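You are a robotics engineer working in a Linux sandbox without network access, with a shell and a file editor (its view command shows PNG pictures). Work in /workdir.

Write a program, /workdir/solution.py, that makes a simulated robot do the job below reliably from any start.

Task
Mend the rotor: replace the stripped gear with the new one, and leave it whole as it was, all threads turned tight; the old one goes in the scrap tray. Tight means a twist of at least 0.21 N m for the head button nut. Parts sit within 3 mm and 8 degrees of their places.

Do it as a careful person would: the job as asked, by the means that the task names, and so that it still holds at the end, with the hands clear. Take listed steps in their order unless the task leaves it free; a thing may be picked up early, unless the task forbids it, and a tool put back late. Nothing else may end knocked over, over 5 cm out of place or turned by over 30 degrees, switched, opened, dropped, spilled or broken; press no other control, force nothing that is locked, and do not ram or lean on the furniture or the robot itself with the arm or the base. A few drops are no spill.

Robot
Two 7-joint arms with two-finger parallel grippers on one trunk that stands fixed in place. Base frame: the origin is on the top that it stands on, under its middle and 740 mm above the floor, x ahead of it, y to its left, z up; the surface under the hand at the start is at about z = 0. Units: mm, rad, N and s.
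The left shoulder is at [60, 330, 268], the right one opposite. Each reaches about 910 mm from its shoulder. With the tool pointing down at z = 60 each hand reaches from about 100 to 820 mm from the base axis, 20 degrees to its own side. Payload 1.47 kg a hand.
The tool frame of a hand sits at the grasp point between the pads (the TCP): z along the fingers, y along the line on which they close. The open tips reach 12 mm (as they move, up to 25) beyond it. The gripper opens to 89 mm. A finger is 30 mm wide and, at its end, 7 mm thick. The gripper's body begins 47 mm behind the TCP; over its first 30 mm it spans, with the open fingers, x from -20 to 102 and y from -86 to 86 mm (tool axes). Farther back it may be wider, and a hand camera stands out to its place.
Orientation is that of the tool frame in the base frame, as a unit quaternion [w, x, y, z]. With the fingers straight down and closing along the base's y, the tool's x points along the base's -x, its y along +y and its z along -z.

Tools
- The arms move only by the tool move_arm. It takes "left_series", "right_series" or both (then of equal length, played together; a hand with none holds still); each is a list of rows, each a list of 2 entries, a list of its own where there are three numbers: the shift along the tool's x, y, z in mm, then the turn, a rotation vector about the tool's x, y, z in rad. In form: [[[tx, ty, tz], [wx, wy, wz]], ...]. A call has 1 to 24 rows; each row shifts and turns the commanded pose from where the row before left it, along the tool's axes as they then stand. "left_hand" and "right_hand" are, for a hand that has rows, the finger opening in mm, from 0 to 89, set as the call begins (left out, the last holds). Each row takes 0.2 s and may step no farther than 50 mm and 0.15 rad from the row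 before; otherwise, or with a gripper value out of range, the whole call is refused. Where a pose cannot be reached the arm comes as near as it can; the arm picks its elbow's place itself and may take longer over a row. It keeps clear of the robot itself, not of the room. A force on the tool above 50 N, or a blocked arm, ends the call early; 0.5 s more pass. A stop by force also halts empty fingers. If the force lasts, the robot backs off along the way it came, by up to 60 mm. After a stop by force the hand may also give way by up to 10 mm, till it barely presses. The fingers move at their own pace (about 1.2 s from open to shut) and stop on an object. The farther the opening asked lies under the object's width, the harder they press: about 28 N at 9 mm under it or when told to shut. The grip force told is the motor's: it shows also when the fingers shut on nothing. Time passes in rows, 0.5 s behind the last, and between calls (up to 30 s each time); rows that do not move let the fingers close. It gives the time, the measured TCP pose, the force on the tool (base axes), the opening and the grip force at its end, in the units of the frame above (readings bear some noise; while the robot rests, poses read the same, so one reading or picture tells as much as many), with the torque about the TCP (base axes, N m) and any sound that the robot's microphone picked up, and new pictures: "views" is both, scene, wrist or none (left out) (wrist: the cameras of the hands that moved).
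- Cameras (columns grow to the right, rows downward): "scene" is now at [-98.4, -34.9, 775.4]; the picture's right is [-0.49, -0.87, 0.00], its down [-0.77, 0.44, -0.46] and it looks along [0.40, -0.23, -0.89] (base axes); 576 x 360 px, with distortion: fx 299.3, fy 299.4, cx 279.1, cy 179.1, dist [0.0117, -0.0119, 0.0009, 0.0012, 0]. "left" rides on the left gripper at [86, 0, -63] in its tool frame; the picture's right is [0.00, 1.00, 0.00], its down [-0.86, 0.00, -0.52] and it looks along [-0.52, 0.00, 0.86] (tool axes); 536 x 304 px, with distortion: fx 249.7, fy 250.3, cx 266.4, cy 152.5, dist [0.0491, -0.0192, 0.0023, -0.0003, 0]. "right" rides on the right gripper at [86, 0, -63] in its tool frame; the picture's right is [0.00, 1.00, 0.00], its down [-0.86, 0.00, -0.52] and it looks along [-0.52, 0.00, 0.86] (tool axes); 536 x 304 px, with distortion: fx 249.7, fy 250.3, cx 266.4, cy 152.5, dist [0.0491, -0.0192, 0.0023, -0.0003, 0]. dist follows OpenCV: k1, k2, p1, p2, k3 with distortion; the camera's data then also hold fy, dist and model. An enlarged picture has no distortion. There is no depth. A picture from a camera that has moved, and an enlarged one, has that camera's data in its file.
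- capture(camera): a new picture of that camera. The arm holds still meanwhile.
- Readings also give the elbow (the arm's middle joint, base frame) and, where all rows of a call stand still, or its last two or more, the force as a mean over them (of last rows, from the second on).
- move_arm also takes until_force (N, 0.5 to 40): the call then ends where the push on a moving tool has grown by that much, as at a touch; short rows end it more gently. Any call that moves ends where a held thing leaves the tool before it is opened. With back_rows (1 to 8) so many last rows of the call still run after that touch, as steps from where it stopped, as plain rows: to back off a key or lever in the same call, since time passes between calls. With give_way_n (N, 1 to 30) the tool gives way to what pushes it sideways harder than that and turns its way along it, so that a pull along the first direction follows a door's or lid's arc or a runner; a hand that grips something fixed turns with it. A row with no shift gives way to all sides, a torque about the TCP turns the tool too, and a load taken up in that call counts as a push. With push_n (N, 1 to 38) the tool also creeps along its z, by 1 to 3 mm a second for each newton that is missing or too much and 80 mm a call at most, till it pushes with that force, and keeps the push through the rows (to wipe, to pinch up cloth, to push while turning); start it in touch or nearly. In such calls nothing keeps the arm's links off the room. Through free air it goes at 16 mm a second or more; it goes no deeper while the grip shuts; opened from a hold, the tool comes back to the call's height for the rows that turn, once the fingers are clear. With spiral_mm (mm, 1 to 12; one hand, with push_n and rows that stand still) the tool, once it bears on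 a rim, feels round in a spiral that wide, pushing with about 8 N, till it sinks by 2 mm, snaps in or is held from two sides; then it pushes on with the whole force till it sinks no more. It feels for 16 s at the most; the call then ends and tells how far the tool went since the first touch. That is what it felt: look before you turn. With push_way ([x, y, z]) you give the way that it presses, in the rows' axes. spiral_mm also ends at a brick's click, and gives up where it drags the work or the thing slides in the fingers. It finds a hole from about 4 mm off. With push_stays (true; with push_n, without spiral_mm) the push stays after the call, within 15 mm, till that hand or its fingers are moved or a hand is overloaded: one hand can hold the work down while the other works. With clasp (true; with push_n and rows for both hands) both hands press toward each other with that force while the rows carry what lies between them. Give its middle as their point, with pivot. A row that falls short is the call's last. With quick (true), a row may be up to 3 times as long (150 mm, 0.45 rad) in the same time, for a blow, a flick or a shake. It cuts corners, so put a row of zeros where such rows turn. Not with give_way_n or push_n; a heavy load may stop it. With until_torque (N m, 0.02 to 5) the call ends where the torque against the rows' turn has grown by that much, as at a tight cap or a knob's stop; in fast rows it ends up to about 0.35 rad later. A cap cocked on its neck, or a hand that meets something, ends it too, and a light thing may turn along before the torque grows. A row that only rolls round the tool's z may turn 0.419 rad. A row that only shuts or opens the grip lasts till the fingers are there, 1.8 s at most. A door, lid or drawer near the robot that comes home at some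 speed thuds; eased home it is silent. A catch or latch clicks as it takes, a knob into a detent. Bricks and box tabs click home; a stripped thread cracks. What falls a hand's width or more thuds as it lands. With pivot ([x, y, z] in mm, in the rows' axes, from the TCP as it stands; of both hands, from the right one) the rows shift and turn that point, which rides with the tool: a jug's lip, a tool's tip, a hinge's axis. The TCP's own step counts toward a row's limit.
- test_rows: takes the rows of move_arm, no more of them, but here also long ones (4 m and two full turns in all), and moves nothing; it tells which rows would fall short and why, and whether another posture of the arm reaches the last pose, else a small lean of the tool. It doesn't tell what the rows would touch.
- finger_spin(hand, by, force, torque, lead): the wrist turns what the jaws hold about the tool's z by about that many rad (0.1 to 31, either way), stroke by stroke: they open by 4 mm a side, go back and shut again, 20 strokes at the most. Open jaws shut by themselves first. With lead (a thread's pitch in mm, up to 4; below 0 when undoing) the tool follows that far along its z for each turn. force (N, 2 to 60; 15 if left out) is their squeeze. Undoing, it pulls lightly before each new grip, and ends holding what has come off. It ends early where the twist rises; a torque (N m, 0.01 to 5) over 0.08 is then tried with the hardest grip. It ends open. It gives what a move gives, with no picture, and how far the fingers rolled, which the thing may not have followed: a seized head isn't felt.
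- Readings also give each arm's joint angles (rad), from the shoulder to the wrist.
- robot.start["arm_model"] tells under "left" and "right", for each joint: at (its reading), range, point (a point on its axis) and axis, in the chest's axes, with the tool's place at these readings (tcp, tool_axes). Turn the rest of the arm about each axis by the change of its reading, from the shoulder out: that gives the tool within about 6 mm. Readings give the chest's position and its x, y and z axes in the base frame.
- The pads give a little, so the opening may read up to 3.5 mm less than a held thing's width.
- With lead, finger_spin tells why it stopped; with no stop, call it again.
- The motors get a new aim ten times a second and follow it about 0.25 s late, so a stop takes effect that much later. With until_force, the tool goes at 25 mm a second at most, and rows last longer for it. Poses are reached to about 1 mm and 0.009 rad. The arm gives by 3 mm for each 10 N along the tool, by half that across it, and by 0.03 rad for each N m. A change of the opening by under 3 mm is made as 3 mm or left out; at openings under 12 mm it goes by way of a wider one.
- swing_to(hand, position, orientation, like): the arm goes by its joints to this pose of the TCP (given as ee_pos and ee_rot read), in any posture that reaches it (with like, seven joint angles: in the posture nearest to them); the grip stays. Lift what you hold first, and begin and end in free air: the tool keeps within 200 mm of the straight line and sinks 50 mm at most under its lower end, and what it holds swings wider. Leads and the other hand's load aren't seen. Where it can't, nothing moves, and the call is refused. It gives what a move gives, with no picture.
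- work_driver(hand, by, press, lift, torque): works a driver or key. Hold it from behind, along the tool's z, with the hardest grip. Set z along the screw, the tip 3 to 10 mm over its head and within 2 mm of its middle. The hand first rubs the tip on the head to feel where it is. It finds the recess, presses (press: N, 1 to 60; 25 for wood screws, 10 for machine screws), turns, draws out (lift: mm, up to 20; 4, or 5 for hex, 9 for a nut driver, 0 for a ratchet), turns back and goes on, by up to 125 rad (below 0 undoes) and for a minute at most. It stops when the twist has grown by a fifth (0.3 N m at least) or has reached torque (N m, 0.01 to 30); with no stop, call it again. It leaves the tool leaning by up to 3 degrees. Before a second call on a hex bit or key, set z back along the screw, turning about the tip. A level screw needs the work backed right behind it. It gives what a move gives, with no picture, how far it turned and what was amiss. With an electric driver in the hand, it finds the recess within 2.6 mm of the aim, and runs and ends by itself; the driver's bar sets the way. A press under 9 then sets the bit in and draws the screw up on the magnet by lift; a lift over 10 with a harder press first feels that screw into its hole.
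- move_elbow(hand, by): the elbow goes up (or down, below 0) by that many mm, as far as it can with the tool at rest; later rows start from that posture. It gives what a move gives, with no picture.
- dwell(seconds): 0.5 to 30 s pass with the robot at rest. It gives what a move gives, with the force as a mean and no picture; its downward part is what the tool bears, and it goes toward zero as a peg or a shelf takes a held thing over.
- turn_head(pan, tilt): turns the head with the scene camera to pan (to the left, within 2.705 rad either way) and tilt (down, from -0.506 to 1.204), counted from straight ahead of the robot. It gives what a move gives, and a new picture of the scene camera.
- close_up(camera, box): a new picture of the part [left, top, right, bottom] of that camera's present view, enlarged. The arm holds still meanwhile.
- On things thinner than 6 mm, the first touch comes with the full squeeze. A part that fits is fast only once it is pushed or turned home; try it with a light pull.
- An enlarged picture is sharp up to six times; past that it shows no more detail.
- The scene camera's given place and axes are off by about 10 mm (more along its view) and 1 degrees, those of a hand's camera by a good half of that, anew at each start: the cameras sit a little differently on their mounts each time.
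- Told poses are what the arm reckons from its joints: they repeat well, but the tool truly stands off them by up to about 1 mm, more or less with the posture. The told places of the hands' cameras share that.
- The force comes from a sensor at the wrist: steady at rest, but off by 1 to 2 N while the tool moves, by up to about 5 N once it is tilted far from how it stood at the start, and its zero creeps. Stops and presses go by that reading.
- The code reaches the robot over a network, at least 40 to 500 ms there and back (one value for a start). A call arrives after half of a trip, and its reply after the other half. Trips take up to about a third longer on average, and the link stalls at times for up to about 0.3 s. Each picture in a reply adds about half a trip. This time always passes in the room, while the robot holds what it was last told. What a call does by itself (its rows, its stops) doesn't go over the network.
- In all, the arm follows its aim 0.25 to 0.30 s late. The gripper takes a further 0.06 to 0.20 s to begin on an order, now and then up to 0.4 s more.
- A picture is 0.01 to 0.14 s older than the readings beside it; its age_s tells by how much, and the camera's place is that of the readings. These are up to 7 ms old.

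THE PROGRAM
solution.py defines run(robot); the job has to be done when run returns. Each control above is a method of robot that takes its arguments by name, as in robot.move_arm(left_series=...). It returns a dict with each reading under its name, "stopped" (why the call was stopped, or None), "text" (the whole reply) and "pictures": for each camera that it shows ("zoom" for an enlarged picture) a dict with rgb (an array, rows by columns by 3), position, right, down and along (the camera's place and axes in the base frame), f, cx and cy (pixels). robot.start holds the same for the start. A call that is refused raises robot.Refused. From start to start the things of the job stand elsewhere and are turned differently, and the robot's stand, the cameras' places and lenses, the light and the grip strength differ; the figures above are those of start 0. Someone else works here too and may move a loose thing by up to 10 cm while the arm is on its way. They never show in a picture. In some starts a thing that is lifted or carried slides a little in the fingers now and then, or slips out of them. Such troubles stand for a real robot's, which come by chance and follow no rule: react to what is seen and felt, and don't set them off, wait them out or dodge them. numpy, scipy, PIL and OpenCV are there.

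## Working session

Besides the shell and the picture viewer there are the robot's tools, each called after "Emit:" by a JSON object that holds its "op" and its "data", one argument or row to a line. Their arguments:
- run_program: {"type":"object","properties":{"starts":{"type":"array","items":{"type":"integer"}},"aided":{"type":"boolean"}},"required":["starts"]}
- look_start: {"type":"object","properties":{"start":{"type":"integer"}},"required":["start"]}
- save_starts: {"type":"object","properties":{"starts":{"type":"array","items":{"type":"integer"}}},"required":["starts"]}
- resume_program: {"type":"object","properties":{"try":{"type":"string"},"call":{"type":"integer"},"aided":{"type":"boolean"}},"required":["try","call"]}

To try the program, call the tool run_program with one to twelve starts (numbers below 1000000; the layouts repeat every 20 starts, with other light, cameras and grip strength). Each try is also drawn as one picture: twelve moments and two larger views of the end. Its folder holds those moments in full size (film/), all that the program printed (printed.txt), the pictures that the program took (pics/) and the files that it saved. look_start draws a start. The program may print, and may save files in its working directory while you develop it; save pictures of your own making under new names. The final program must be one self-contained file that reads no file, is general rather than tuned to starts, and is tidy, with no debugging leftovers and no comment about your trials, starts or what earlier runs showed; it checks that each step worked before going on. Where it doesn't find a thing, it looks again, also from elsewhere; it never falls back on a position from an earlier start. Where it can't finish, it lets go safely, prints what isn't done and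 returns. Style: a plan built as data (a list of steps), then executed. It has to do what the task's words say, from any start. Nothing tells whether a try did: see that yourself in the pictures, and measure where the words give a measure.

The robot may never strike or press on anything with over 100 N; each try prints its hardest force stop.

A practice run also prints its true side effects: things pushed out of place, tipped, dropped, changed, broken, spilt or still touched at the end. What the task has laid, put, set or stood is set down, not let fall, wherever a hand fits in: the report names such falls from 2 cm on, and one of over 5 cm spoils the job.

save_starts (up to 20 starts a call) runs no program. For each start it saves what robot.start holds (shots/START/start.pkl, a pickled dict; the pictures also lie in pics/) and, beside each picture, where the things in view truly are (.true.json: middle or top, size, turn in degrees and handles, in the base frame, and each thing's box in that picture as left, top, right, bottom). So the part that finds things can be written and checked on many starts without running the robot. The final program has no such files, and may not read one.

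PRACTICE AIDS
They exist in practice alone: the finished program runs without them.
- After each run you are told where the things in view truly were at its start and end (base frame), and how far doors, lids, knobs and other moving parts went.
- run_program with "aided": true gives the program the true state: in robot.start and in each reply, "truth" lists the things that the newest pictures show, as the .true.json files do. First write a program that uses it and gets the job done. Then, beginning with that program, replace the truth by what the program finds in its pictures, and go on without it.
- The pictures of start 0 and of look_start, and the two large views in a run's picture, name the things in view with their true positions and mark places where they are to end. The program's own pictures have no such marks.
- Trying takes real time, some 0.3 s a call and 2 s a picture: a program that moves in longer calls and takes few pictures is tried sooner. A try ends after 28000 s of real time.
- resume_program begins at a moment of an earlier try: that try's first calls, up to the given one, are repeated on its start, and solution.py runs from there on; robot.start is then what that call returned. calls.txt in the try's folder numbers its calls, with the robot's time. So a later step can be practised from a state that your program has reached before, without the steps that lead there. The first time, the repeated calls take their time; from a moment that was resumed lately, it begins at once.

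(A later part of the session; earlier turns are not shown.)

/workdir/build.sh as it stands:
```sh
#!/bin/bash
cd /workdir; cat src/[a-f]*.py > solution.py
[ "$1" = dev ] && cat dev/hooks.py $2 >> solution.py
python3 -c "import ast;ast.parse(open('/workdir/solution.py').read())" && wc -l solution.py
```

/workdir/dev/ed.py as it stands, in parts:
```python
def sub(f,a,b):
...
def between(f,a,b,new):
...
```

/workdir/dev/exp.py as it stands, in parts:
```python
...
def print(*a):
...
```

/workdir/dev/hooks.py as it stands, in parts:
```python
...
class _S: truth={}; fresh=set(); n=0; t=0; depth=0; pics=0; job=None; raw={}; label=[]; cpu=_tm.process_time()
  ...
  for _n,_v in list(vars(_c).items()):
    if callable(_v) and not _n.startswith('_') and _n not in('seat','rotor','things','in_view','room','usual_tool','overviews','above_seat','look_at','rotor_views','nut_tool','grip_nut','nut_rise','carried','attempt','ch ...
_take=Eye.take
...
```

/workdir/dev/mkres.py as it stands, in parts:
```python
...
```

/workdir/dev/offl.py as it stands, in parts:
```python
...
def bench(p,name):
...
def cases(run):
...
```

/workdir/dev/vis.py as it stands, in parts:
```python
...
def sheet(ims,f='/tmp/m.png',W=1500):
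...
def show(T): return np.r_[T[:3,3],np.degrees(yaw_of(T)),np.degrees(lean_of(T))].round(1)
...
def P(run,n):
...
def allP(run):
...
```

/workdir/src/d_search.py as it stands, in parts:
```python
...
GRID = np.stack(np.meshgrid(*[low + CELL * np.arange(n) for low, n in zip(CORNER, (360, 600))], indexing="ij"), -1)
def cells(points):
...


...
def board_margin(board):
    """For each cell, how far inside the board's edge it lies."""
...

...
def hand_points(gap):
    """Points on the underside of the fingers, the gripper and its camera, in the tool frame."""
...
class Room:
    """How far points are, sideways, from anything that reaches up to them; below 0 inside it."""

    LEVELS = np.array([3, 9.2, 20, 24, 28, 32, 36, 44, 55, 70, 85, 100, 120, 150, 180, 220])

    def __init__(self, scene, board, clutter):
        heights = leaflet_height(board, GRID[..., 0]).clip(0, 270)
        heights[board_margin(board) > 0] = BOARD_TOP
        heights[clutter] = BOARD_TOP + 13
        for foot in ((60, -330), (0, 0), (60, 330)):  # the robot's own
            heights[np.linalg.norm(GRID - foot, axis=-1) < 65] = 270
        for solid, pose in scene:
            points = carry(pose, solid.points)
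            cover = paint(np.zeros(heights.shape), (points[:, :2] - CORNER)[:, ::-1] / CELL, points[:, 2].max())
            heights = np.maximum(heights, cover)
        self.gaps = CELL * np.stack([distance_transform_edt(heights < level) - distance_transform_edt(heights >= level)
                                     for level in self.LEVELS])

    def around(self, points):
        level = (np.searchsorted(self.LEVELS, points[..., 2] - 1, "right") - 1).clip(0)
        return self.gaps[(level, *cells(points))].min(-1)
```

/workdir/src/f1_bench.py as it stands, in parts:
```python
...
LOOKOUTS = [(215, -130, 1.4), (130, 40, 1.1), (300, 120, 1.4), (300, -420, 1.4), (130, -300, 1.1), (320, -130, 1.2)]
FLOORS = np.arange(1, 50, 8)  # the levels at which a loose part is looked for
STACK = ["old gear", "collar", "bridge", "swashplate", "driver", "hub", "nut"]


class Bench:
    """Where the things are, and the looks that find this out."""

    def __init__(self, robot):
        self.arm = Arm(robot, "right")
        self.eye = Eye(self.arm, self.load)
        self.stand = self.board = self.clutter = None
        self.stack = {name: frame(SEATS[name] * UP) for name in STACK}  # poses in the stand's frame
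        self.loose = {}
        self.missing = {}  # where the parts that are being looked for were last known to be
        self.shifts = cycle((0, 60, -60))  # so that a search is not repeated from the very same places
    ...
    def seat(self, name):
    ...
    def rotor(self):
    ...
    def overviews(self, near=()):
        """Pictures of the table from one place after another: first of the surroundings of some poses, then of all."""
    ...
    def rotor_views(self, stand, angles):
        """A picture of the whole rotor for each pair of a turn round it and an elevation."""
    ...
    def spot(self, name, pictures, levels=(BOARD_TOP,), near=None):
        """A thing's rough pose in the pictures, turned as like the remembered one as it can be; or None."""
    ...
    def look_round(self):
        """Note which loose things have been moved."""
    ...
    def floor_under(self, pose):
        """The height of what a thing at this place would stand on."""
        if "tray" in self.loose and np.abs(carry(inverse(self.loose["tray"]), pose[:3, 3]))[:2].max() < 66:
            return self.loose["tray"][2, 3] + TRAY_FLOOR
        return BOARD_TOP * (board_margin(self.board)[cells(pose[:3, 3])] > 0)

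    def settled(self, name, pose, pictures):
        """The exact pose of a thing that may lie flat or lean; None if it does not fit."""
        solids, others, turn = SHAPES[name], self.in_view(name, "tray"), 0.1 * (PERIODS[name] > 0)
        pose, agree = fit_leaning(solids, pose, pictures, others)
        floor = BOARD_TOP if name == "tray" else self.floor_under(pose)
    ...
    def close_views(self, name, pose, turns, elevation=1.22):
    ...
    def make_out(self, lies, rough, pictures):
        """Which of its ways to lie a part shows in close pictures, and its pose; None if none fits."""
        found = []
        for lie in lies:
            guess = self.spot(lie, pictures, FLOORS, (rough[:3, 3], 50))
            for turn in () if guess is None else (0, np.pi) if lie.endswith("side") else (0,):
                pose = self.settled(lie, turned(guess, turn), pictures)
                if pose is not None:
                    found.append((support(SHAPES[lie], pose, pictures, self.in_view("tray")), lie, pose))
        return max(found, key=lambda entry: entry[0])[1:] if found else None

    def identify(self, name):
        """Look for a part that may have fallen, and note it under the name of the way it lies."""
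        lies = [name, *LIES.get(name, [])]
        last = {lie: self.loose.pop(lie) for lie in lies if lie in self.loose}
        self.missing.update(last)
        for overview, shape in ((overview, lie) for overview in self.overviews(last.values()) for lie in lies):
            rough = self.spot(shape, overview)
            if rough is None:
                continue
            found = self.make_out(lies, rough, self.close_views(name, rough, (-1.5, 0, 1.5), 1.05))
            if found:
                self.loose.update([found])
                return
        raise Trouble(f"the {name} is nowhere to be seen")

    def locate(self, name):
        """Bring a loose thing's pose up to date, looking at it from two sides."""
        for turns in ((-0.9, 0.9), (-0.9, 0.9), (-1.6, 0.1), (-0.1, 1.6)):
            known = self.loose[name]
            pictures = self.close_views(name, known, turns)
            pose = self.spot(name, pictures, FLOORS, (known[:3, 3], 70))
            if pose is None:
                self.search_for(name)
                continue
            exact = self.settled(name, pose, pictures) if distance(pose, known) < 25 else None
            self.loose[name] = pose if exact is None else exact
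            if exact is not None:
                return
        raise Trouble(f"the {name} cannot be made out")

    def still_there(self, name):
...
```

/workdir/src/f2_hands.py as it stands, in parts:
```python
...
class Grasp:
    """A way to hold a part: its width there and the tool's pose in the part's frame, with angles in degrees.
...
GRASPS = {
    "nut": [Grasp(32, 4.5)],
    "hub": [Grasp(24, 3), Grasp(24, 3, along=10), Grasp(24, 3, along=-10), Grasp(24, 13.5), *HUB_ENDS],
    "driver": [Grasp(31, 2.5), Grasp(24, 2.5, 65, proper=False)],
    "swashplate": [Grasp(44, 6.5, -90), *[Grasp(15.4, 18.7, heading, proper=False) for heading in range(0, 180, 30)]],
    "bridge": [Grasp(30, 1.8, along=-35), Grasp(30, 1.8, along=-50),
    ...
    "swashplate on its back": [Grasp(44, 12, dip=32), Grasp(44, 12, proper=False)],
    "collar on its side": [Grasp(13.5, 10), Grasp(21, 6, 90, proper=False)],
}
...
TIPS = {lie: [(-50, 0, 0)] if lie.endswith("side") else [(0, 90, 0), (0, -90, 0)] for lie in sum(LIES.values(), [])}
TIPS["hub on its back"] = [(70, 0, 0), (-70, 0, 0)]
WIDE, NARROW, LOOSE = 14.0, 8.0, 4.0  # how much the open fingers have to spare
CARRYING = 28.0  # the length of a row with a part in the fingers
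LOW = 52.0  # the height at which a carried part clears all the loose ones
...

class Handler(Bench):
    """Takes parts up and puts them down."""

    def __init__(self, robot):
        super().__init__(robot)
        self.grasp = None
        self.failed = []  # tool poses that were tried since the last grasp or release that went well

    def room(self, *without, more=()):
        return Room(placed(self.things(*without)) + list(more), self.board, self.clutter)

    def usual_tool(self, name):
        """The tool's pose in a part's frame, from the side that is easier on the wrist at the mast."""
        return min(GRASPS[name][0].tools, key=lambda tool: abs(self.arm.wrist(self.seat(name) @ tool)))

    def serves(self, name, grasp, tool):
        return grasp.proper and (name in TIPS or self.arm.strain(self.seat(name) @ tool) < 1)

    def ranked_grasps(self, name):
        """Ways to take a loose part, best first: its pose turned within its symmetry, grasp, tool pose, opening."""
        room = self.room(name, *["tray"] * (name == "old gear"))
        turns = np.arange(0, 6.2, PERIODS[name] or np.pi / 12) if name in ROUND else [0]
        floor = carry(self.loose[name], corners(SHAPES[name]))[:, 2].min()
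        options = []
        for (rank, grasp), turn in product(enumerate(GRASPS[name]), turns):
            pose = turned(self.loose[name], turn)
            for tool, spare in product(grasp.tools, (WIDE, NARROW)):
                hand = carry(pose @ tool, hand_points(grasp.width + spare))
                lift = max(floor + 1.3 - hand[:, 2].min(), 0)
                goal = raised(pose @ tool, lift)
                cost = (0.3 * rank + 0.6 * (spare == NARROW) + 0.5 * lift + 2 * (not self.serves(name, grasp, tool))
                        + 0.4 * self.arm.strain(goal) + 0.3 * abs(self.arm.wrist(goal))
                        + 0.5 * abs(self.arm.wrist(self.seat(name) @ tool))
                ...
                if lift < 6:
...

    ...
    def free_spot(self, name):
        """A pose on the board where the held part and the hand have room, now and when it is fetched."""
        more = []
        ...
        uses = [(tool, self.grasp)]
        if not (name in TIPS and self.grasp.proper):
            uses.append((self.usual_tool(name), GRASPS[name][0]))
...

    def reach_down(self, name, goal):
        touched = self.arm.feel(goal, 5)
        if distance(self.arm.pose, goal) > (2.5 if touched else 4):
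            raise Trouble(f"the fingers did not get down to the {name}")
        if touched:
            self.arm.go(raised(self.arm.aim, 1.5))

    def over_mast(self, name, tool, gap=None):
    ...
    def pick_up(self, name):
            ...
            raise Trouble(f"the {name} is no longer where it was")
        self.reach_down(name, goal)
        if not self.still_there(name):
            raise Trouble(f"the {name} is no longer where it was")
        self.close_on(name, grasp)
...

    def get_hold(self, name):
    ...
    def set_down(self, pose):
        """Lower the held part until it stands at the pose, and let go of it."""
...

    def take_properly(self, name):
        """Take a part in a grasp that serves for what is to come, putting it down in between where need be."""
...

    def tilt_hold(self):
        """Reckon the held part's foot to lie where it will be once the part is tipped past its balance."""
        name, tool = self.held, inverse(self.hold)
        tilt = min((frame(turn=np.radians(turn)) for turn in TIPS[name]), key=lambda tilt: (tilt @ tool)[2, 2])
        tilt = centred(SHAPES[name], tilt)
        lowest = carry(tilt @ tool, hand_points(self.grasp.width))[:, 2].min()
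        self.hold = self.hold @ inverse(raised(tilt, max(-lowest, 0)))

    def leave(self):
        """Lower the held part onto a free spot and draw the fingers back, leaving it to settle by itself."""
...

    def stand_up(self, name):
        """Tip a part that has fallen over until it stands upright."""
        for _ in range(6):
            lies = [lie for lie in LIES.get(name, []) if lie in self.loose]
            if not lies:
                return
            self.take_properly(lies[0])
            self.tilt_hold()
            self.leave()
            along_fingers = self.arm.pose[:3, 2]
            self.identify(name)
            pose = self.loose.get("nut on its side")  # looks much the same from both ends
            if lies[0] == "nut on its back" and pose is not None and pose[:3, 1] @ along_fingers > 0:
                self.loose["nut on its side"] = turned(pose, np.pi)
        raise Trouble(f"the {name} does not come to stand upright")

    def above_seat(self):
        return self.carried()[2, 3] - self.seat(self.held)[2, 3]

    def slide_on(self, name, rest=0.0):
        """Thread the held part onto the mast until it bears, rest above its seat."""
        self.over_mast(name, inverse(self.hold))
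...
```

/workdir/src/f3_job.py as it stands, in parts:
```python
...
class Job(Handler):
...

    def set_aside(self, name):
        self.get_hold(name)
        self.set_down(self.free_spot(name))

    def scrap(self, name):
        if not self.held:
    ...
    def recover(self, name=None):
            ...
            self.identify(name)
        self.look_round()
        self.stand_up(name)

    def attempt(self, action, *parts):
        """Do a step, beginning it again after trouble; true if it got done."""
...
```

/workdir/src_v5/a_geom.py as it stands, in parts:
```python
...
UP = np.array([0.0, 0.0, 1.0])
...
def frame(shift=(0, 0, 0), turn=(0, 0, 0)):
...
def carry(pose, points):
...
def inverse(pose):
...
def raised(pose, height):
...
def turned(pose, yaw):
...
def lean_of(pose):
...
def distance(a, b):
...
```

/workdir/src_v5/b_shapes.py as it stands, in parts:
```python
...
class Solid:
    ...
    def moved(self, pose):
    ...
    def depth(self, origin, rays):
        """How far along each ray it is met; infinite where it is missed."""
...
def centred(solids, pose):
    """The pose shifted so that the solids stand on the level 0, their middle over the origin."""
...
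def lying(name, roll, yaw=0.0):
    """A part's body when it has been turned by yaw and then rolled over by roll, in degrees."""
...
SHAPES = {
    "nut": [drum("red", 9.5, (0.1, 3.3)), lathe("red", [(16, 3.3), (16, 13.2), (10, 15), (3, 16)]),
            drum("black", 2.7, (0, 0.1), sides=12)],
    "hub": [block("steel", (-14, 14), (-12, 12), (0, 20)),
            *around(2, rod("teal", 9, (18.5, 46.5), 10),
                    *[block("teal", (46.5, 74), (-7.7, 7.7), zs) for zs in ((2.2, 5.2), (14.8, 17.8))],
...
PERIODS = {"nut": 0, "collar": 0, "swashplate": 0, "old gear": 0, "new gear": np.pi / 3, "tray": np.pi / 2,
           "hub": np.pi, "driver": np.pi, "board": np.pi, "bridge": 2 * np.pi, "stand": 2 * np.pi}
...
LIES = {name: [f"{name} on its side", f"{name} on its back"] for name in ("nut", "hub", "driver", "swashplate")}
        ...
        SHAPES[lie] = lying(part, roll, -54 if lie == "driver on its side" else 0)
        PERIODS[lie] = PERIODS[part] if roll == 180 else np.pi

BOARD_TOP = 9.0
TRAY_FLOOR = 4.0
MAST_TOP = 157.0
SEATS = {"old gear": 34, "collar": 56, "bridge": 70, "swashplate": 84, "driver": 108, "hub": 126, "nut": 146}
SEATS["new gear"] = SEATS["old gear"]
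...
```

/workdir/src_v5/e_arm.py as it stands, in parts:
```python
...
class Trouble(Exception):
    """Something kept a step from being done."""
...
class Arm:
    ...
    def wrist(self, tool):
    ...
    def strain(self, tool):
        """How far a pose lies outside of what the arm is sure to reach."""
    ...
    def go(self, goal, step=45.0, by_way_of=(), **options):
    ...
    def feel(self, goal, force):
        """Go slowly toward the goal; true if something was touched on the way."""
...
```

```bash
cd /workdir && python3 - <<'E'
from dev.vis import *
ims=[]
for r,ns in (('113',(38,39,40,41)),('114',(12,13,14,21)),('117',(75,76,77,78)),('119',(79,80))):
    for n in ns:
        p=P('045_start'+r,n); ims.append(tag(cv2.resize(p.rgb,None,fx=.68,fy=.68),f'{r} {n}'))
sheet(ims)
E
```

```text
(no output)
```

View /tmp/m.png

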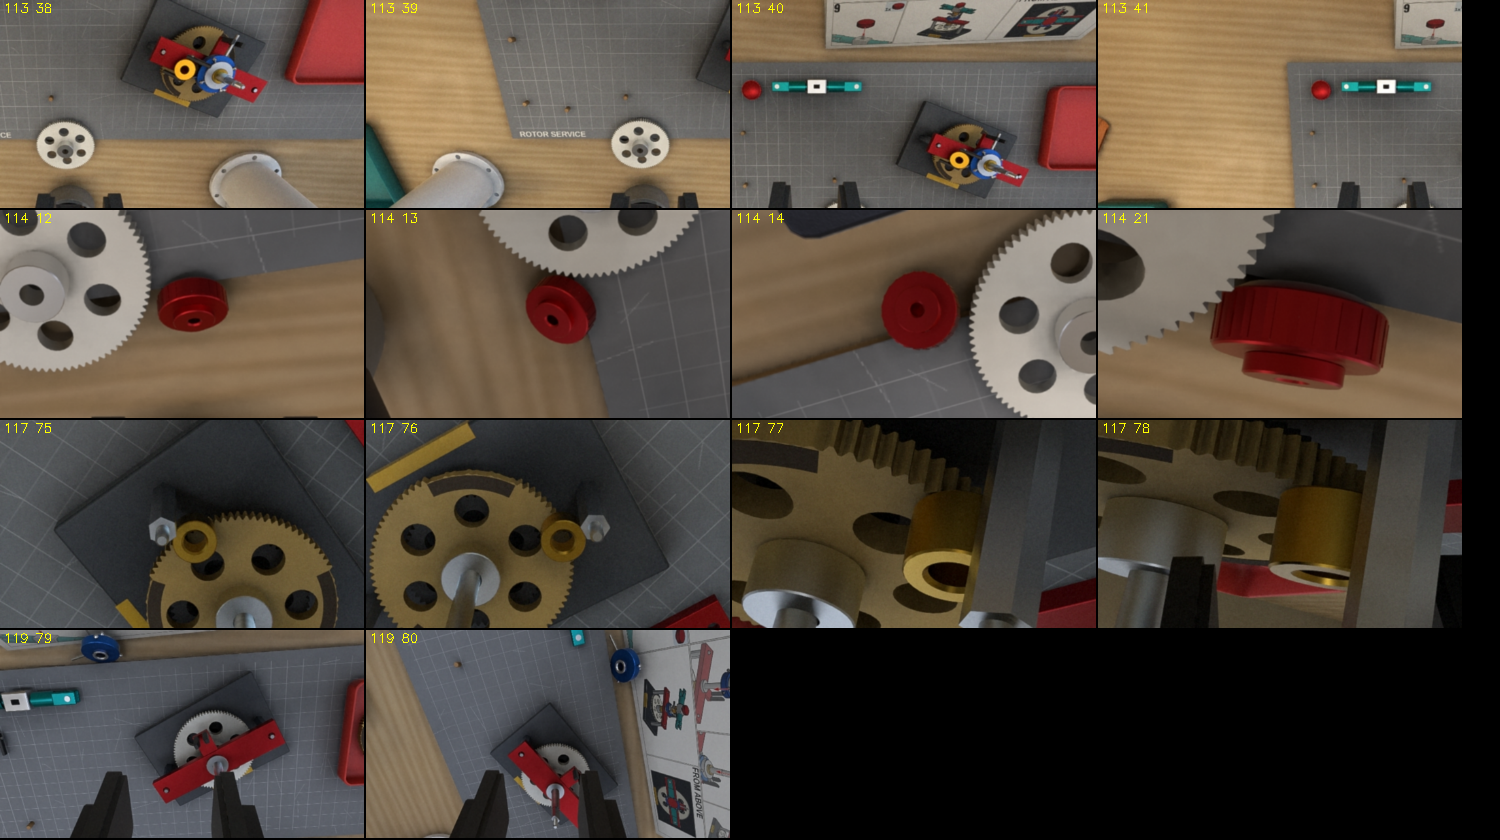

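```bash
cd /workdir && cp -r src src_v6 && python3 - <<'E'
import sys; sys.path.insert(0,'dev')
from ed import *
sub('src/d_search.py','44, 55, 70, 85, 100,','44, 51.3, 58, 70, 80, 88.3, 100,')
sub('src/f1_bench.py','''FLOORS = np.arange(1, 50, 8)  # the levels at which a loose part is looked for
''','')
sub('src/f1_bench.py','''

class Bench:''','''

def levels_round(pose):
    """The levels at which to look for a loose part that is roughly at the pose."""
    return np.arange(1, 50, 8) + max(pose[2, 3] - 25, 0)


class Bench:''')
sub('src/f1_bench.py','self.spot(lie, pictures, FLOORS, (rough[:3, 3], 50))','self.spot(lie, pictures, levels_round(rough), (rough[:3, 3], 50))')
sub('src/f1_bench.py','self.spot(name, pictures, FLOORS, (known[:3, 3], 70))','self.spot(name, pictures, levels_round(known), (known[:3, 3], 70))')
sub('src/f1_bench.py','''            return self.loose["tray"][2, 3] + TRAY_FLOOR
        return BOARD_TOP * (board_margin(self.board)[cells(pose[:3, 3])] > 0)
''','''            return self.loose["tray"][2, 3] + TRAY_FLOOR
        over = carry(inverse(self.stand), pose[:3, 3] + 6 * UP)
        drop = min(solid.depth(over, -UP[None])[0] for solid in self.rotor())
        if 0 < drop < 12:
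            return pose[2, 3] + 6 - drop
        return BOARD_TOP * (board_margin(self.board)[cells(pose[:3, 3])] > 0)
''')
between('src/f1_bench.py','    def identify(self, name):','    def locate(self, name):','''    def sightings(self, lies, last):
        """Rough poses of what may be a part: first on the table, then on top of the rotor."""
        for overview in self.overviews(last):
            yield from (self.spot(lie, overview) for lie in lies)
        views = self.rotor_views(self.stand, ((-1.3, 1.2), (0, 1.2), (1.3, 1.2)))
        yield from (self.spot(lie, views, np.arange(24, MAST_TOP, 8), (self.stand[:3, 3], 90)) for lie in lies)

    def identify(self, name):
        """Look for a part that may have fallen, and note it under the name of the way it lies."""
        lies = [name, *LIES.get(name, [])]
        last = {lie: self.loose.pop(lie) for lie in lies if lie in self.loose}
        self.missing.update(last)
        for rough in (pose for pose in self.sightings(lies, last.values()) if pose is not None):
            found = self.make_out(lies, rough, self.close_views(name, rough, (-1.5, 0, 1.5), 1.05))
            if found:
                self.loose.update([found])
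                return
        raise Trouble(f"the {name} is nowhere to be seen")

''')
sub('src/f2_hands.py','''    def reach_down(self, name, goal):
        touched = self.arm.feel(goal, 5)
        if distance(self.arm.pose, goal) > (2.5 if touched else 4):
            raise Trouble(f"the fingers did not get down to the {name}")
        if touched:
            self.arm.go(raised(self.arm.aim, 1.5))
''','''    def reach_down(self, name, goal, enough=2.5):
        """Bring the open fingers round a part; false if a touch stopped them short, but by less than enough."""
        touched = self.arm.feel(goal, 5)
        short = distance(self.arm.pose, goal)
        if short > (enough if touched else 4):
            raise Trouble(f"the fingers did not get down to the {name}")
        if touched:
            self.arm.go(raised(self.arm.aim, 1.5))
        return not touched or short < 2.5
''')
sub('src/f2_hands.py','''        self.reach_down(name, goal)
        if not self.still_there(name):
''','''        if not self.reach_down(name, goal, enough=7):
            grasp = replace(grasp, proper=False)
        if not self.still_there(name):
''')
between('src/f2_hands.py','    def stand_up(self, name):','    def above_seat(self):','''    def stand_up(self, name):
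        """Bring a part that has fallen to stand upright on the board, tipping it over where need be."""
        if name in self.loose and (lean_of(self.loose[name]) > 0.1 or self.loose[name][2, 3] < BOARD_TOP - 2):
            self.set_aside(name)
            self.identify(name)
        for _ in range(6):
            lie = next((lie for lie in LIES.get(name, []) if lie in self.loose), None)
            if lie is None:
                break
            self.take_properly(lie)
            self.tilt_hold()
            self.leave()
            along_fingers = self.arm.pose[:3, 2]
            self.identify(name)
            pose = self.loose.get("nut on its side")  # looks much the same from both ends
            if lie == "nut on its back" and pose is not None and pose[:3, 1] @ along_fingers > 0:
                self.loose["nut on its side"] = turned(pose, np.pi)
        if name not in self.loose or lean_of(self.loose[name]) > 0.2:
            raise Trouble(f"the {name} does not come to stand upright")

''')
sub('src/f3_job.py','''    def set_aside(self, name):
        self.get_hold(name)
        self.set_down(self.free_spot(name))

''','')
sub('src/f2_hands.py','''    def take_properly(self, name):''','''    def set_aside(self, name):
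        self.get_hold(name)
        self.set_down(self.free_spot(name))

    def take_properly(self, name):''')
sub('src/f3_job.py','''        self.look_round()
        self.stand_up(name)
''','''        self.look_round()
        if name and not self.held and name not in self.stack:
            self.stand_up(name)
''')
E
sed -i "s/'overviews','above_seat'/'overviews','sightings','above_seat'/" dev/hooks.py
sed -n '/def recover/,/def attempt/p' src/f3_job.py
```

```text
    def recover(self, name=None):
        """After trouble: get the hand clear, then find out afresh where things are."""
        self.arm.play([STILL] * 4)
        if self.held and not self.arm.squeezing:
            self.loose[self.held], self.held = self.carried(), None
        if self.held and distance(self.carried(), at_height(self.stand, self.carried()[2, 3])) < 20:
            self.draw_off()
        elif self.arm.squeezing and not self.held:
            self.arm.grip(self.arm.gap + NARROW)
        self.arm.rise(step=20)
        if self.board is None:
            return
        if self.held in TIPS:
            self.leave()
        if name and not self.held and not self.find_on_mast(name):
            self.identify(name)
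        self.look_round()
        if name and not self.held and name not in self.stack:
            self.stand_up(name)

    def attempt(self, action, *parts):
```

```bash
cd /workdir && grep -n "< settled\|< locate bridge\|< locate\|< identify" runs/045_start118/log.txt | awk -F: '$1>1400 && $1<2420' | sed 's/  */ /g' | cut -c1-130; python3 - <<'E'
from dev.vis import *
ps=[p for p in allP('045_start118') if 'bridge' in p.fresh and ('locate' in p.label or 'identify' in p.label or 'sits_right' in p.label) and 'mount' in p.label+['mount' if 'recover' in p.label else '']]
print([(p.n,p.label[-1],p.raw['bridge']['tilt']) for p in ps])
E
```

```text
1412: < settled [ 228.6 -4.4 9. -119.4 0. ] 
1415: < identify bridge [ 228.6 -4.4 9. -119.4 0. ] err [ 0.4 -0.6 0. ] 0.6 T0
1474: < settled [ 228.6 -4.5 9. -119.3 0. ] 
1475: < locate [ 228.6 -4.5 9. -119.3 0. ] err [ 0.5 -0.8 0. ] 0.7
1572: < settled [218.4 -21.5 18. 70.1 24.8] 
1575: < identify bridge [218.4 -21.5 18. 70.1 24.8] err [25.1 -9.7 29. ] -179.9 T157
1641: < settled [218.8 -21.4 17.5 70.1 25.5] 
1642: < locate [218.8 -21.4 17.5 70.1 25.5] err [25.5 -9.7 28.5] -179.9
1739: < settled [233.2 -33.7 17.6 35.7 24.4] 
1742: < identify bridge [233.2 -33.7 17.6 35.7 24.4] err [ 16.5 -21.8 28.6] 179.7 T156
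1804: < settled [233.2 -34.3 16.8 35.8 24.6] 
1805: < locate [233.2 -34.3 16.8 35.8 24.6] err [ 16.6 -22.4 27.8] 179.8
1949: < settled [283.2 168.1 9. 147.7 0. ] 
1950: < locate [283.2 168.1 9. 147.7 0. ] err [15.8 23.7 20. ] 179.7
1970: < settled [282.9 168.3 9. -32.3 0. ] 
1971: < locate [282.9 168.3 9. -32.3 0. ] err [15.5 23.9 20. ] -0.3
2071: < settled [281.1 148. 19.1 150.2 31.3] 
2074: < identify bridge [281.1 148. 19.1 150.2 31.3] err [13.4 22.9 30.1] -179.8 T157
2142: < settled [281.6 148.3 9. -30.1 0. ] 
2143: < locate [281.6 148.3 9. -30.1 0. ] err [13.8 23.2 20. ] -0.1
[(19, 'identify', 0), (20, 'identify', 0), (21, 'identify', 0), (22, 'identify', 0), (25, 'locate', 0), (26, 'locate', 0), (31, 'identify', 0), (32, 'identify', 0), (33, 'identify', 0), (34, 'identify', 0), (37, 'locate', 0), (38, 'locate', 0), (41, 'identify', 0), (42, 'identify', 0), (43, 'identify', 0), (44, 'identify', 0), (45, 'locate', 0), (46, 'locate', 0), (49, 'identify', 0), (50, 'identify', 0), (51, 'identify', 0), (52, 'identify', 0), (74, 'locate', 0), (75, 'locate', 0), (81, 'sits_right', 0), (82, 'locate', 0), (83, 'locate', 0), (88, 'sits_right', 0), (89, 'locate', 0), (90, 'locate', 0), (95, 'identify', 0), (96, 'identify', 0), (97, 'identify', 0), (98, 'identify', 0), (101, 'locate', 0), (102, 'locate', 0), (107, 'identify', 157), (108, 'identify', 157), (109, 'identify', 157), (110, 'identify', 157), (113, 'locate', 157), (114, 'locate', 157), (119, 'identify', 156), (120, 'identify', 156), (121, 'identify', 156), (122, 'identify', 156), (125, 'locate', 156), (126, 'locate', 156), (134, 'locate', 156), (135, 'locate', 156), (136, 'locate', 156), (137, 'locate', 156), (142, 'identify', 157), (143, 'identify', 157), (144, 'identify', 157), (145, 'identify', 157), (148, 'locate',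 157), (149, 'locate', 157), (161, 'sits_right', 179), (162, 'locate', 179), (163, 'locate', 179), (174, 'sits_right', 179), (175, 'locate', 179), (176, 'locate', 179), (181, 'sits_right', 179), (182, 'locate', 179), (183, 'locate', 179), (188, 'sits_right', 179)]
```

```bash
cd /workdir && python3 - <<'E'
from dev.vis import *
sheet([tag(cv2.resize(P('045_start118',n).rgb,None,fx=.68,fy=.68),n) for n in (101,108,109,110,134,135,160,161)])
E
```

```text
(no output)
```

View /tmp/m.png

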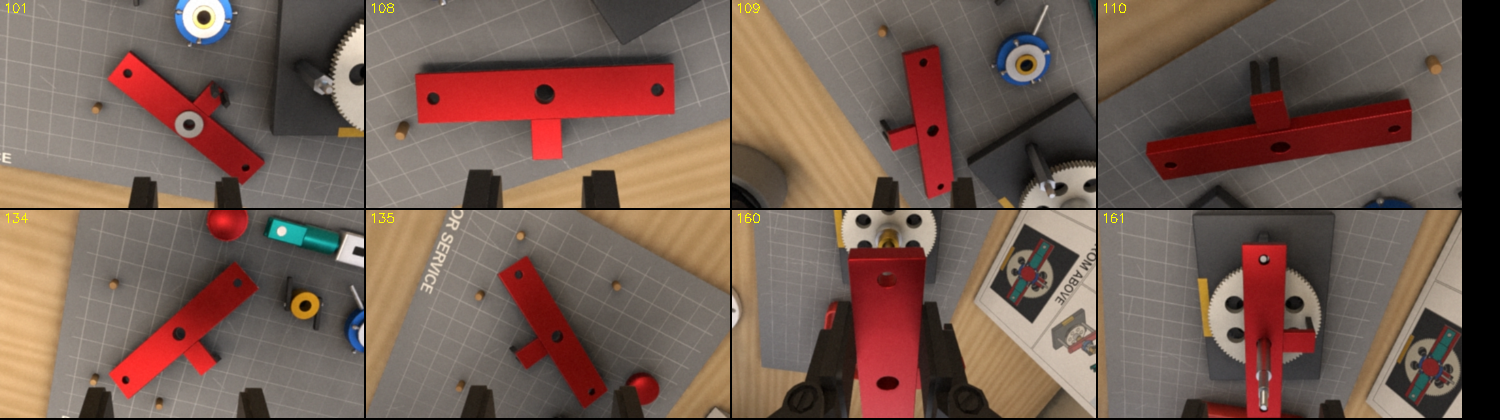

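```bash
cd /workdir && python3 - <<'E'
import sys; sys.path.insert(0,'dev')
from ed import *
sub('src/b_shapes.py','''        PERIODS[lie] = PERIODS[part] if roll == 180 else np.pi
''','''        PERIODS[lie] = PERIODS[part] if roll == 180 else np.pi
# Overturned, the bridge is propped up by its guide. Its frame is put under the tab that bears the guide.
LIES["bridge"] = ["bridge on its back"]
SHAPES["bridge on its back"] = [solid.moved(frame((0, 21, 0))) for solid in lying("bridge", 157)]
PERIODS["bridge on its back"] = PERIODS["bridge"]
''')
sub('src/f2_hands.py','''    "collar on its side": [Grasp(13.5''','''    "bridge on its back": [Grasp(17, 15, 90, dip=32), Grasp(17, 20, 90, proper=False)],
    "collar on its side": [Grasp(13.5''')
sub('src/f2_hands.py','''TIPS["hub on its back"] = [(70, 0, 0), (-70, 0, 0)]
''','''TIPS["hub on its back"] = [(70, 0, 0), (-70, 0, 0)]
TIPS["bridge on its back"] = [(-100, 0, 0)]
''')
sub('src/f2_hands.py','''

class Handler(Bench):''','''

def tilt_for(lie, tool):
    """Of the turns that tip a lying part on, the one that leaves the tool steepest."""
    return min((frame(turn=np.radians(turn)) for turn in TIPS[lie]), key=lambda tilt: (tilt @ tool)[2, 2])


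class Handler(Bench):''')
between('src/f2_hands.py','    def usual_tool(self, name):','    def ranked_grasps','''    def usual_tool(self, name):
        """The tool's pose in a part's frame, from the side that serves and is easier on the wrist at the mast."""
        grasp = GRASPS[name][0]
        return min(grasp.tools, key=lambda tool: (not self.serves(name, grasp, tool),
                                                  abs(self.arm.wrist(self.seat(name) @ tool))))

    def serves(self, name, grasp, tool):
        """Whether a part so held can be tipped over, if it lies, or else be mounted."""
        if name in TIPS:
            return grasp.proper and (tilt_for(name, tool) @ tool)[2, 2] < 0
        return grasp.proper and self.arm.strain(self.seat(name) @ tool) < 1

''')
sub('src/f2_hands.py','if not (name in TIPS and self.grasp.proper):','if not (name in TIPS and self.serves(name, self.grasp, tool)):')
sub('src/f2_hands.py','''        tilt = min((frame(turn=np.radians(turn)) for turn in TIPS[name]), key=lambda tilt: (tilt @ tool)[2, 2])
        tilt = centred(SHAPES[name], tilt)
''','''        tilt = centred(SHAPES[name], tilt_for(name, tool))
''')
E
cat > dev/offb.py <<'E'
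import sys; sys.path.insert(0,'/workdir/dev')
from offl import *
import offl
_s=offl.support; out=[]
def sup(solids,pose,*a):
    r=_s(solids,pose,*a); out.append((len(solids),round(r))); return r
offl.support=sup
import subprocess
for f in subprocess.run("grep -l '> identify bridge' runs/0[3-9]*/log.txt",shell=True,capture_output=True,text=True).stdout.split():
    run=f.split('/')[1]
    for name,ns,rough,first in cases(run):
        if name!='bridge' or not first: continue
        ps=[P(run,n) for n in ns]; b=bench(ps[-1],name); out.clear(); T=ps[-1].raw.get(name)
        r=b.make_out([name,*LIES[name]],frame(rough),ps)
        print(run,ns[0],T['tilt'],r and (r[0],show(r[1])),out,flush=True)
E
timeout 570 python3 dev/offb.py
```

```text
038_start16 78 0 ('bridge', array([ 269.5,   20.4,    9. , -122.7,    0. ])) [(6, 65102), (5, 60284)]
043_start92 58 1 ('bridge', array([301.9,  44.4,   9. , -76.4,   0. ])) [(6, 38029), (5, 34254)]
044_start110 52 0 ('bridge', array([ 367.7, -117.7,    9. , -103.4,    0. ])) [(6, 37541), (5, 27086)]
044_start110 126 16 ('bridge', array([ 318.7, -142.7,   20.5,  -47.4,   14.8])) [(6, 53243), (5, 47535)]
044_start110 138 16 ('bridge', array([ 318.6, -142.9,   20.5,  -47.5,   15. ])) [(6, 53529), (5, 47699)]
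044_start112 29 0 ('bridge', array([ 275.6,   39.4,    9. , -105. ,    0. ])) [(6, 59274), (5, 46925)]
045_start118 96 0 ('bridge', array([ 228.6,   -4.4,    9. , -119.4,    0. ])) [(6, 57961), (5, 53511)]
045_start118 108 157 ('bridge on its back', array([ 191.3,  -11.7,    9. , -110. ,    0. ])) [(6, 55154), (5, 62698)]
045_start118 120 156 ('bridge on its back', array([ 216.3,  -10.3,    9. , -144.3,    0. ])) [(6, 47552), (5, 55320)]
045_start118 143 157 ('bridge on its back', array([266.8, 122.9,   9. , -29.9,   0. ])) [(6, 45258), (5, 49059)]
```

```bash
cd /workdir && python3 -c "
from dev.vis import *
print(P('045_start118',107).call, P('045_start118',119).call,P('045_start118',142).call, P('045_start113',32).call,P('045_start113',32).label, P('045_start114',11).call, P('045_start117',43).call)"; python3 dev/mkres.py 045_start118 107 "job.loose['bridge']=upright(218,-21,9,1.2); job.recover('bridge'); print(_S.raw['bridge']); print(job.attempt('mount','bridge'))"
```

```text
454 493 577 177 ['recover', 'identify'] 90 225
1825 solution.py
```

Emit:
{"op": "resume_program", "data": {
  "try": "045_start118",
  "call": 454,
  "aided": true
}}

```text
start 118: the program ran to its end; ended at 964 s after 42 calls; force stops 0; side effects: none; picture: runs/046_start118/film.png
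truly, at the start (base frame, mm): mast stand middle [308.0, -146.0, 88.0], turned -79.0 degrees; tail drive gear middle [308.0, -146.0, 39.0], turned -79.0 degrees; new gear middle [274.0, 154.0, 20.0], turned -19.0 degrees; bearing bridge middle [320.0, -143.0, 96.0], turned -79.0 degrees; swashplate middle [320.0, -143.0, 105.0], turned -79.0 degrees; swash driver middle [308.0, -146.0, 124.0], turned -79.0 degrees; rotor hub middle [308.0, -146.0, 145.0], turned -79.0 degrees; head button nut middle [308.0, -146.0, 163.0], turned -79.0 degrees; stripped gear middle [308.0, -146.0, 54.0], turned -79.0 degrees; scrap top [320.0, -350.0, 13.0], turned -90.0 degrees; rotor leaflet middle [558.0, -45.0, 133.0], turned -93.0 degrees; grey kit board middle [290.0, -90.0, 11.0], turned -90.0 degrees; scrap tray middle [320.0, -350.0, 22.0], turned -90.0 degrees
truly, at the end (base frame, mm): mast stand middle [308.0, -146.0, 88.0], turned -79.0 degrees; tail drive gear middle [308.0, -146.0, 39.0], turned -78.0 degrees; new gear middle [308.0, -146.0, 54.0], turned -78.0 degrees; shaft collar middle [308.0, -146.0, 72.0], turned -146.0 degrees; bearing bridge middle [225.0, 71.0, 16.0], turned -116.0 degrees; swashplate middle [326.0, 11.0, 21.0], turned -44.0 degrees; swash driver middle [334.0, 73.0, 16.0], turned -165.0 degrees; rotor hub middle [389.0, 50.0, 19.0], turned -90.0 degrees; head button nut middle [385.0, 157.0, 17.0], turned -20.0 degrees; stripped gear middle [320.0, -350.0, 24.0], turned -135.0 degrees; scrap top [320.0, -350.0, 13.0], turned -90.0 degrees; grey kit board middle [290.0, -90.0, 11.0], turned -90.0 degrees; rotor leaflet middle [558.0, -45.0, 133.0], turned -93.0 degrees; field tray middle [95.0, 580.0, 15.0], turned 0.0 degrees
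 BOARD_TOP))
    ~~~~~~~~~~~~~^^^^^^^^^^^^^^^^^^^^^^^^^^^^^^^^^^^^^^^^^^^^^^^^^^^^
  File "solution.py", line 1780, in g
    try: r=f(s,*a,**k)
           ~^^^^^^^^^^
  File "solution.py", line 1289, in carry_to
    self.arm.move(goal, CARRYING, [path[0], *map(self.arm.within_reach, path[1:-1]), path[-1]])
    ~~~~~~~~~~~~~^^^^^^^^^^^^^^^^^^^^^^^^^^^^^^^^^^^^^^^^^^^^^^^^^^^^^^^^^^^^^^^^^^^^^^^^^^^^^^
  File "solution.py", line 733, in move
    raise Trouble(self.stopped)
<run_path>.Trouble: stopped in row 9 (right hand): the held thing left the tool; the commanded pose is now the measured one

t 963.7 calls 42 pics 12
```

```bash
cd /workdir && grep -v "fit \|spot\|settled\|close_up" runs/046_start118/log.txt > /tmp/l.txt; awk '/> stand_up/{f=1} f' /tmp/l.txt | grep -v '^ *pic' | sed 's/^ *//; s/  */ /g' | cut -c1-180 | head -60
```

```text
> stand_up bridge
> take_properly bridge on its back
> get_hold bridge on its back
> pick_up bridge on its back
> locate bridge on its back
#27 t937.2 move_ n1 d[0 0 0] w[0 0 0] {'hand': 'right','by': 200} p[239.5,-130.0,391.8] F[-0.5,-0.8,-0.3] Mz0.04 gap18.4/0.0 q[0.9,-0.9,0.1,2.3,-0.2,1.5,1.0] cpu2.8 
! right hand out of reach, approached as far as the arm can: row 1
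#28 t939.0 move_ n5 d[ -42.1 -129.2 149.6] w[ 0.08 -0.18 -0.27] p[229.4,-0.4,235.7] F[-0.4,-0.8,-0.1] Mz0.02 gap18.4/0.1 q[1.0,-0.4,0.2,2.5,-0.1,1.0,0.9] 
#30 t942.7 move_ n13 d[ -3.7 -53.5 -0.7] w[ 0.35 0. -1.77] p[173.1,23.0,235.5] F[-0.4,-0.8,-0.1] Mz-0.03 gap18.4/0.2 q[1.5,-0.5,-0.3,2.5,0.0,1.0,-0.9] 
< locate [ 192. -11.8 9. -109.9 0. ] true [205.0, -16.0, 16.0] -110.0 tilt 157
> best_grasp bridge on its back
#32 t942.7 test_rows cpu2.2
< best_grasp ([ 192. -11.8 9. -109.9 0. ],G17x,[192. -11.8 54.3 -19.9 180. ],31.0) 
#33 t946.6 move_ n1 d[0 0 0] w[0 0 0] {'hand': 'right','by': 200} p[173.0,23.0,235.5] F[-0.4,-0.8,-0.2] Mz-0.03 gap18.4/0.0 q[1.5,-0.5,-0.3,2.5,0.0,1.0,-0.9] 
! right hand out of reach, approached as far as the arm can: row 1
#34 t951.1 move_ n19 d[-11.7 28.1 -6.4] w[-0.23 -0.19 2.41] {'right_hand': 31.0} p[192.4,-11.7,239.9] F[-0.4,-1.0,-0.3] Mz0.0 gap31.3/0.0 q[1.0,-0.4,0.2,2.4,0.1,1.1,1.4] 
#35 t952.7 move_ n4 d[ -0. 0. 140.7] w[ 0. -0. -0.] {'right_hand': 31.0} p[192.8,-11.6,98.6] F[-0.5,-0.8,0.0] Mz-0.01 gap31.3/0.0 q[0.9,-0.2,0.3,2.7,0.1,0.7,1.5] 
> still_there bridge on its back
< still_there True [ 192. -11.8 9. -109.9 0. ] true [205.0, -16.0, 16.0] -110.0 tilt 157
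> reach_down bridge on its back [192. -11.8 54.3 -19.9 180. ]
#37 t955.7 move_ n1 d[ 0. 0. 45.] w[-0. -0. 0.] {'until_force': 5} p[192.4,-11.6,53.4] F[-0.6,-0.9,-0.1] Mz0.0 gap31.3/0.1 q[0.9,-0.1,0.3,2.7,0.0,0.5,1.5] 
< reach_down True 
> still_there bridge on its back
< still_there True [ 192. -11.8 9. -109.9 0. ] true [205.0, -16.0, 16.0] -110.0 tilt 157
#39 t957.7 move_ n1 d[0. 0. 0.] w[0. 0. 0.] {'right_hand': 6.0} p[192.6,-11.6,53.9] F[-0.4,-0.7,-0.1] Mz0.0 gap18.0/27.8 q[0.9,-0.1,0.3,2.7,0.0,0.5,1.5] 
#40 t959.0 move_ n3 d[ 0. 0. -20.] w[0. 0. 0.] p[192.8,-11.4,74.1] F[-0.5,-0.7,-1.4] Mz0.0 gap18.0/27.7 q[0.9,-0.1,0.3,2.7,0.1,0.6,1.5] 
~ bridge [ 193.3 -11.7 10. -110. ] tilt 157
< pick_up held bridge on its back [ 192.3 -11. 29.2 -110. 0.3] true [205.0, -16.0, 36.0] -110.0 tilt 157
< get_hold held bridge on its back [ 192.3 -11. 29.2 -110. 0.3] true [205.0, -16.0, 36.0] -110.0 tilt 157
#41 t959.0 test_rows cpu1.8
> set_down [ 300. 194. 9. -120. 0.]
> carry_to [300.5 193.7 96.9 -30. 179.8]
#42 t963.7 move_ n14 d[ 13.4 -231.7 -22.7] w[-0. 0. 0.18] p[256.7,108.2,95.1] F[-0.2,-0.6,0.0] Mz0.0 gap6.8/0.1 q[0.9,0.2,0.3,2.2,-0.1,0.8,1.7] STOP stopped in row 9 (right hand): 
~ bridge [ 213.8 75.5 -13. -116. ] tilt 156
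RAISED Trouble('stopped in row 9 (right hand): the held thing left the tool; the commanded pose is now the measured one')
RAISED Trouble('stopped in row 9 (right hand): the held thing left the tool; the commanded pose is now the measured one')
RAISED Trouble('stopped in row 9 (right hand): the held thing left the tool; the commanded pose is now the measured one')
RAISED Trouble('stopped in row 9 (right hand): the held thing left the tool; the commanded pose is now the measured one')
RAISED Trouble('stopped in row 9 (right hand): the held thing left the tool; the commanded pose is now the measured one')
Traceback (most recent call last):
File "solution.py", line 1814, in run
try: _run(_Proxy(robot))
~~~~^^^^^^^^^^^^^^^
File "solution.py", line 1825, in _run
job.loose['bridge']=upright(218,-21,9,1.2); job.recover('bridge'); print(_S.raw['bridge']); print(job.attempt('mount','bridge'))
~~~~~~~~~~~^^^^^^^^^^
File "solution.py", line 1780, in g
try: r=f(s,*a,**k)
~^^^^^^^^^^
File "solution.py", line 1654, in recover
self.stand_up(name)
~~~~~~~~~~~~~^^^^^^
File "solution.py", line 1780, in g
try: r=f(s,*a,**k)
~^^^^^^^^^^
File "solution.py", line 1424, in stand_up
self.take_properly(lie)
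~~~~~~~~~~~~~~~~~~^^^^^
File "solution.py", line 1780, in g
try: r=f(s,*a,**k)
```

```bash
cd /workdir && cat > dev/again.txt <<'E'
first=[1]
def again(name):
    if first: first.pop(); raise Trouble('test')
    print(_S.raw[name]['centre'],_S.raw[name]['tilt']); getattr(job,STEP)(name)
job.again=again
E
python3 dev/mkres.py 045_start118 107 "$(cat dev/again.txt)
STEP='mount'; job.loose['bridge']=upright(218,-21,9,1.2); print(job.attempt('again','bridge'))"
```

```text
1830 solution.py
```

Emit:
{"op": "resume_program", "data": {
  "try": "045_start118",
  "call": 454,
  "aided": true
}}

```text
start 118: the program ran to its end; ended at 2516 s after 922 calls; force stops 0; side effects: none; picture: runs/047_start118/film.png
truly, at the start (base frame, mm): mast stand middle [308.0, -146.0, 88.0], turned -79.0 degrees; tail drive gear middle [308.0, -146.0, 39.0], turned -79.0 degrees; new gear middle [274.0, 154.0, 20.0], turned -19.0 degrees; bearing bridge middle [320.0, -143.0, 96.0], turned -79.0 degrees; swashplate middle [320.0, -143.0, 105.0], turned -79.0 degrees; swash driver middle [308.0, -146.0, 124.0], turned -79.0 degrees; rotor hub middle [308.0, -146.0, 145.0], turned -79.0 degrees; head button nut middle [308.0, -146.0, 163.0], turned -79.0 degrees; stripped gear middle [308.0, -146.0, 54.0], turned -79.0 degrees; scrap top [320.0, -350.0, 13.0], turned -90.0 degrees; rotor leaflet middle [558.0, -45.0, 133.0], turned -93.0 degrees; grey kit board middle [290.0, -90.0, 11.0], turned -90.0 degrees; scrap tray middle [320.0, -350.0, 22.0], turned -90.0 degrees
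truly, at the end (base frame, mm): mast stand middle [308.0, -146.0, 88.0], turned -79.0 degrees; tail drive gear middle [308.0, -146.0, 39.0], turned -78.0 degrees; new gear middle [308.0, -146.0, 54.0], turned -78.0 degrees; shaft collar middle [308.0, -146.0, 72.0], turned -146.0 degrees; bearing bridge middle [288.0, 197.0, 37.0], turned -116.0 degrees; swashplate middle [326.0, 11.0, 21.0], turned -44.0 degrees; swash driver middle [334.0, 73.0, 16.0], turned -165.0 degrees; rotor hub middle [389.0, 50.0, 19.0], turned -90.0 degrees; head button nut middle [385.0, 157.0, 17.0], turned -20.0 degrees; stripped gear middle [320.0, -350.0, 24.0], turned -135.0 degrees; scrap top [320.0, -350.0, 13.0], turned -90.0 degrees; grey kit board middle [290.0, -90.0, 11.0], turned -90.0 degrees; rotor leaflet middle [558.0, -45.0, 133.0], turned -93.0 degrees; scrap tray middle [320.0, -350.0, 22.0], turned -90.0 degrees; field tray middle [95.0, 580.0, 15.0], turned 0.0 degrees
again bridge: test
again bridge: there is no good grasp on the bridge on its back
again bridge: stopped in row 2 (right hand): the held thing left the tool; the commanded pose is now the measured one
again bridge: stopped in row 2 (right hand): the held thing left the tool; the commanded pose is now the measured one
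again bridge: there is no good grasp on the bridge on its back
again bridge: there is no good grasp on the bridge on its back
again bridge: there is no good grasp on the bridge on its back
again bridge: there is no good grasp on the bridge on its back
again bridge: there is no good grasp on the bridge on its back
again bridge: there is no good grasp on the bridge on its back
again bridge: stopped in row 4 (right hand): the held thing left the tool; the commanded pose is now the measured one
again bridge: the bridge is nowhere to be seen
False
t 2515.8 calls 922 pics 259
```

```bash
cd /workdir && grep "< best_grasp\|> set_down\|< identify\|< locate" runs/047_start118/log.txt | sed 's/^ *//; s/  */ /g' | cut -c1-150 | head -16; python3 - <<'E'
import sys; sys.path.insert(0,'dev')
from offl import *
p=[p for p in allP('047_start118')[:30] if p.label[-1]=='still_there' and 'pick_up' in p.label][2]
b=bench(p,'x'); b.failed=[]; b.clutter=np.zeros(GRID.shape[:2],bool); a=Arm.__new__(Arm); a.shoulder=np.array([60.,-330]); b.arm=a
n='bridge on its back'; room=b.room(n); pose=b.loose[n]; print(show(pose))
for g in GRASPS[n]:
    for t in g.tools:
        hand=carry(pose@t,hand_points(g.width+14)); print(g.dip,b.serves(n,g,t),(tilt_for(n,t)@t)[2,2].round(2),'low',hand[:,2].min().round(1),'room',room.around(hand),'strain',round(a.strain(pose@t)),'wrist',round(a.wrist(pose@t),2))
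E
```

```text
< identify bridge on its back [ 191.4 -11.5 9. -109.9 0. ] true [205.0, -16.0, 16.0] -110.0 tilt 157 T157
< locate [ 192.1 -11.5 9. -109.8 0. ] true [205.0, -16.0, 16.0] -110.0 tilt 157
< best_grasp ([ 192.1 -11.5 9. -109.8 0. ],G17x,[192.1 -11.5 54.3 -19.8 180. ],31.0) 
> set_down [ 300. 194. 9. -120. 0.]
< locate [ 300.7 194.1 9. -119.9 0. ] true [312.0, 187.0, 16.0] -120.0 tilt 157
< best_grasp ([ 300.7 194.1 9. -119.9 0. ],G17x,[300.7 194.1 54.3 -29.9 180. ],31.0) 
> set_down [ 300. 194. 9. -120. 0.]
< locate [ 299.2 193.8 9. -119.7 0. ] true [311.0, 187.0, 16.0] -120.0 tilt 157
< best_grasp ([ 299.2 193.8 9. -119.7 0. ],G17x,[299.2 193.8 54.3 -29.7 180. ],31.0) 
> set_down [ 300. 194. 9. -120. 0.]
< locate [ 300.1 194.5 9. -120.1 0. ] true [312.0, 188.0, 16.0] -120.0 tilt 157
< best_grasp ([ 300.1 194.5 9. -120.1 0. ],G17x,[300.1 194.5 54.3 -30.1 180. ],31.0) 
< identify bridge on its back [ 298.8 194. 9. -119.7 0. ] true [311.0, 187.0, 16.0] -120.0 tilt 157 T157
< locate [ 299.6 193.4 9. -119.7 0. ] true [311.0, 187.0, 16.0] -120.0 tilt 157
< best_grasp ([ 299.6 193.4 9. -119.7 0. ],G17x,[299.6 193.4 54.3 -29.7 180. ],31.0) 
< identify bridge on its back [ 293.3 197.7 9. -119.3 0. ] true [306.0, 191.0, 16.0] -119.0 tilt 157 T157
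[ 300.7  194.1    9.  -119.9    0. ]
32 True -0.37 low 21.0 room 48.82622246293481 strain 82 wrist 1.47
32 False 0.67 low 21.0 room 2.0 strain 0 wrist -1.65
0.0 False 0.17 low 29.3 room 97.65244492586962 strain 0 wrist 1.48
0.0 False 0.17 low 29.3 room 78.0 strain 0 wrist -1.66
28 False -0.31 low 28.4 room 63.245553203367585 strain 65 wrist 1.47
28 False 0.62 low 28.4 room 40.0 strain 0 wrist -1.66
```

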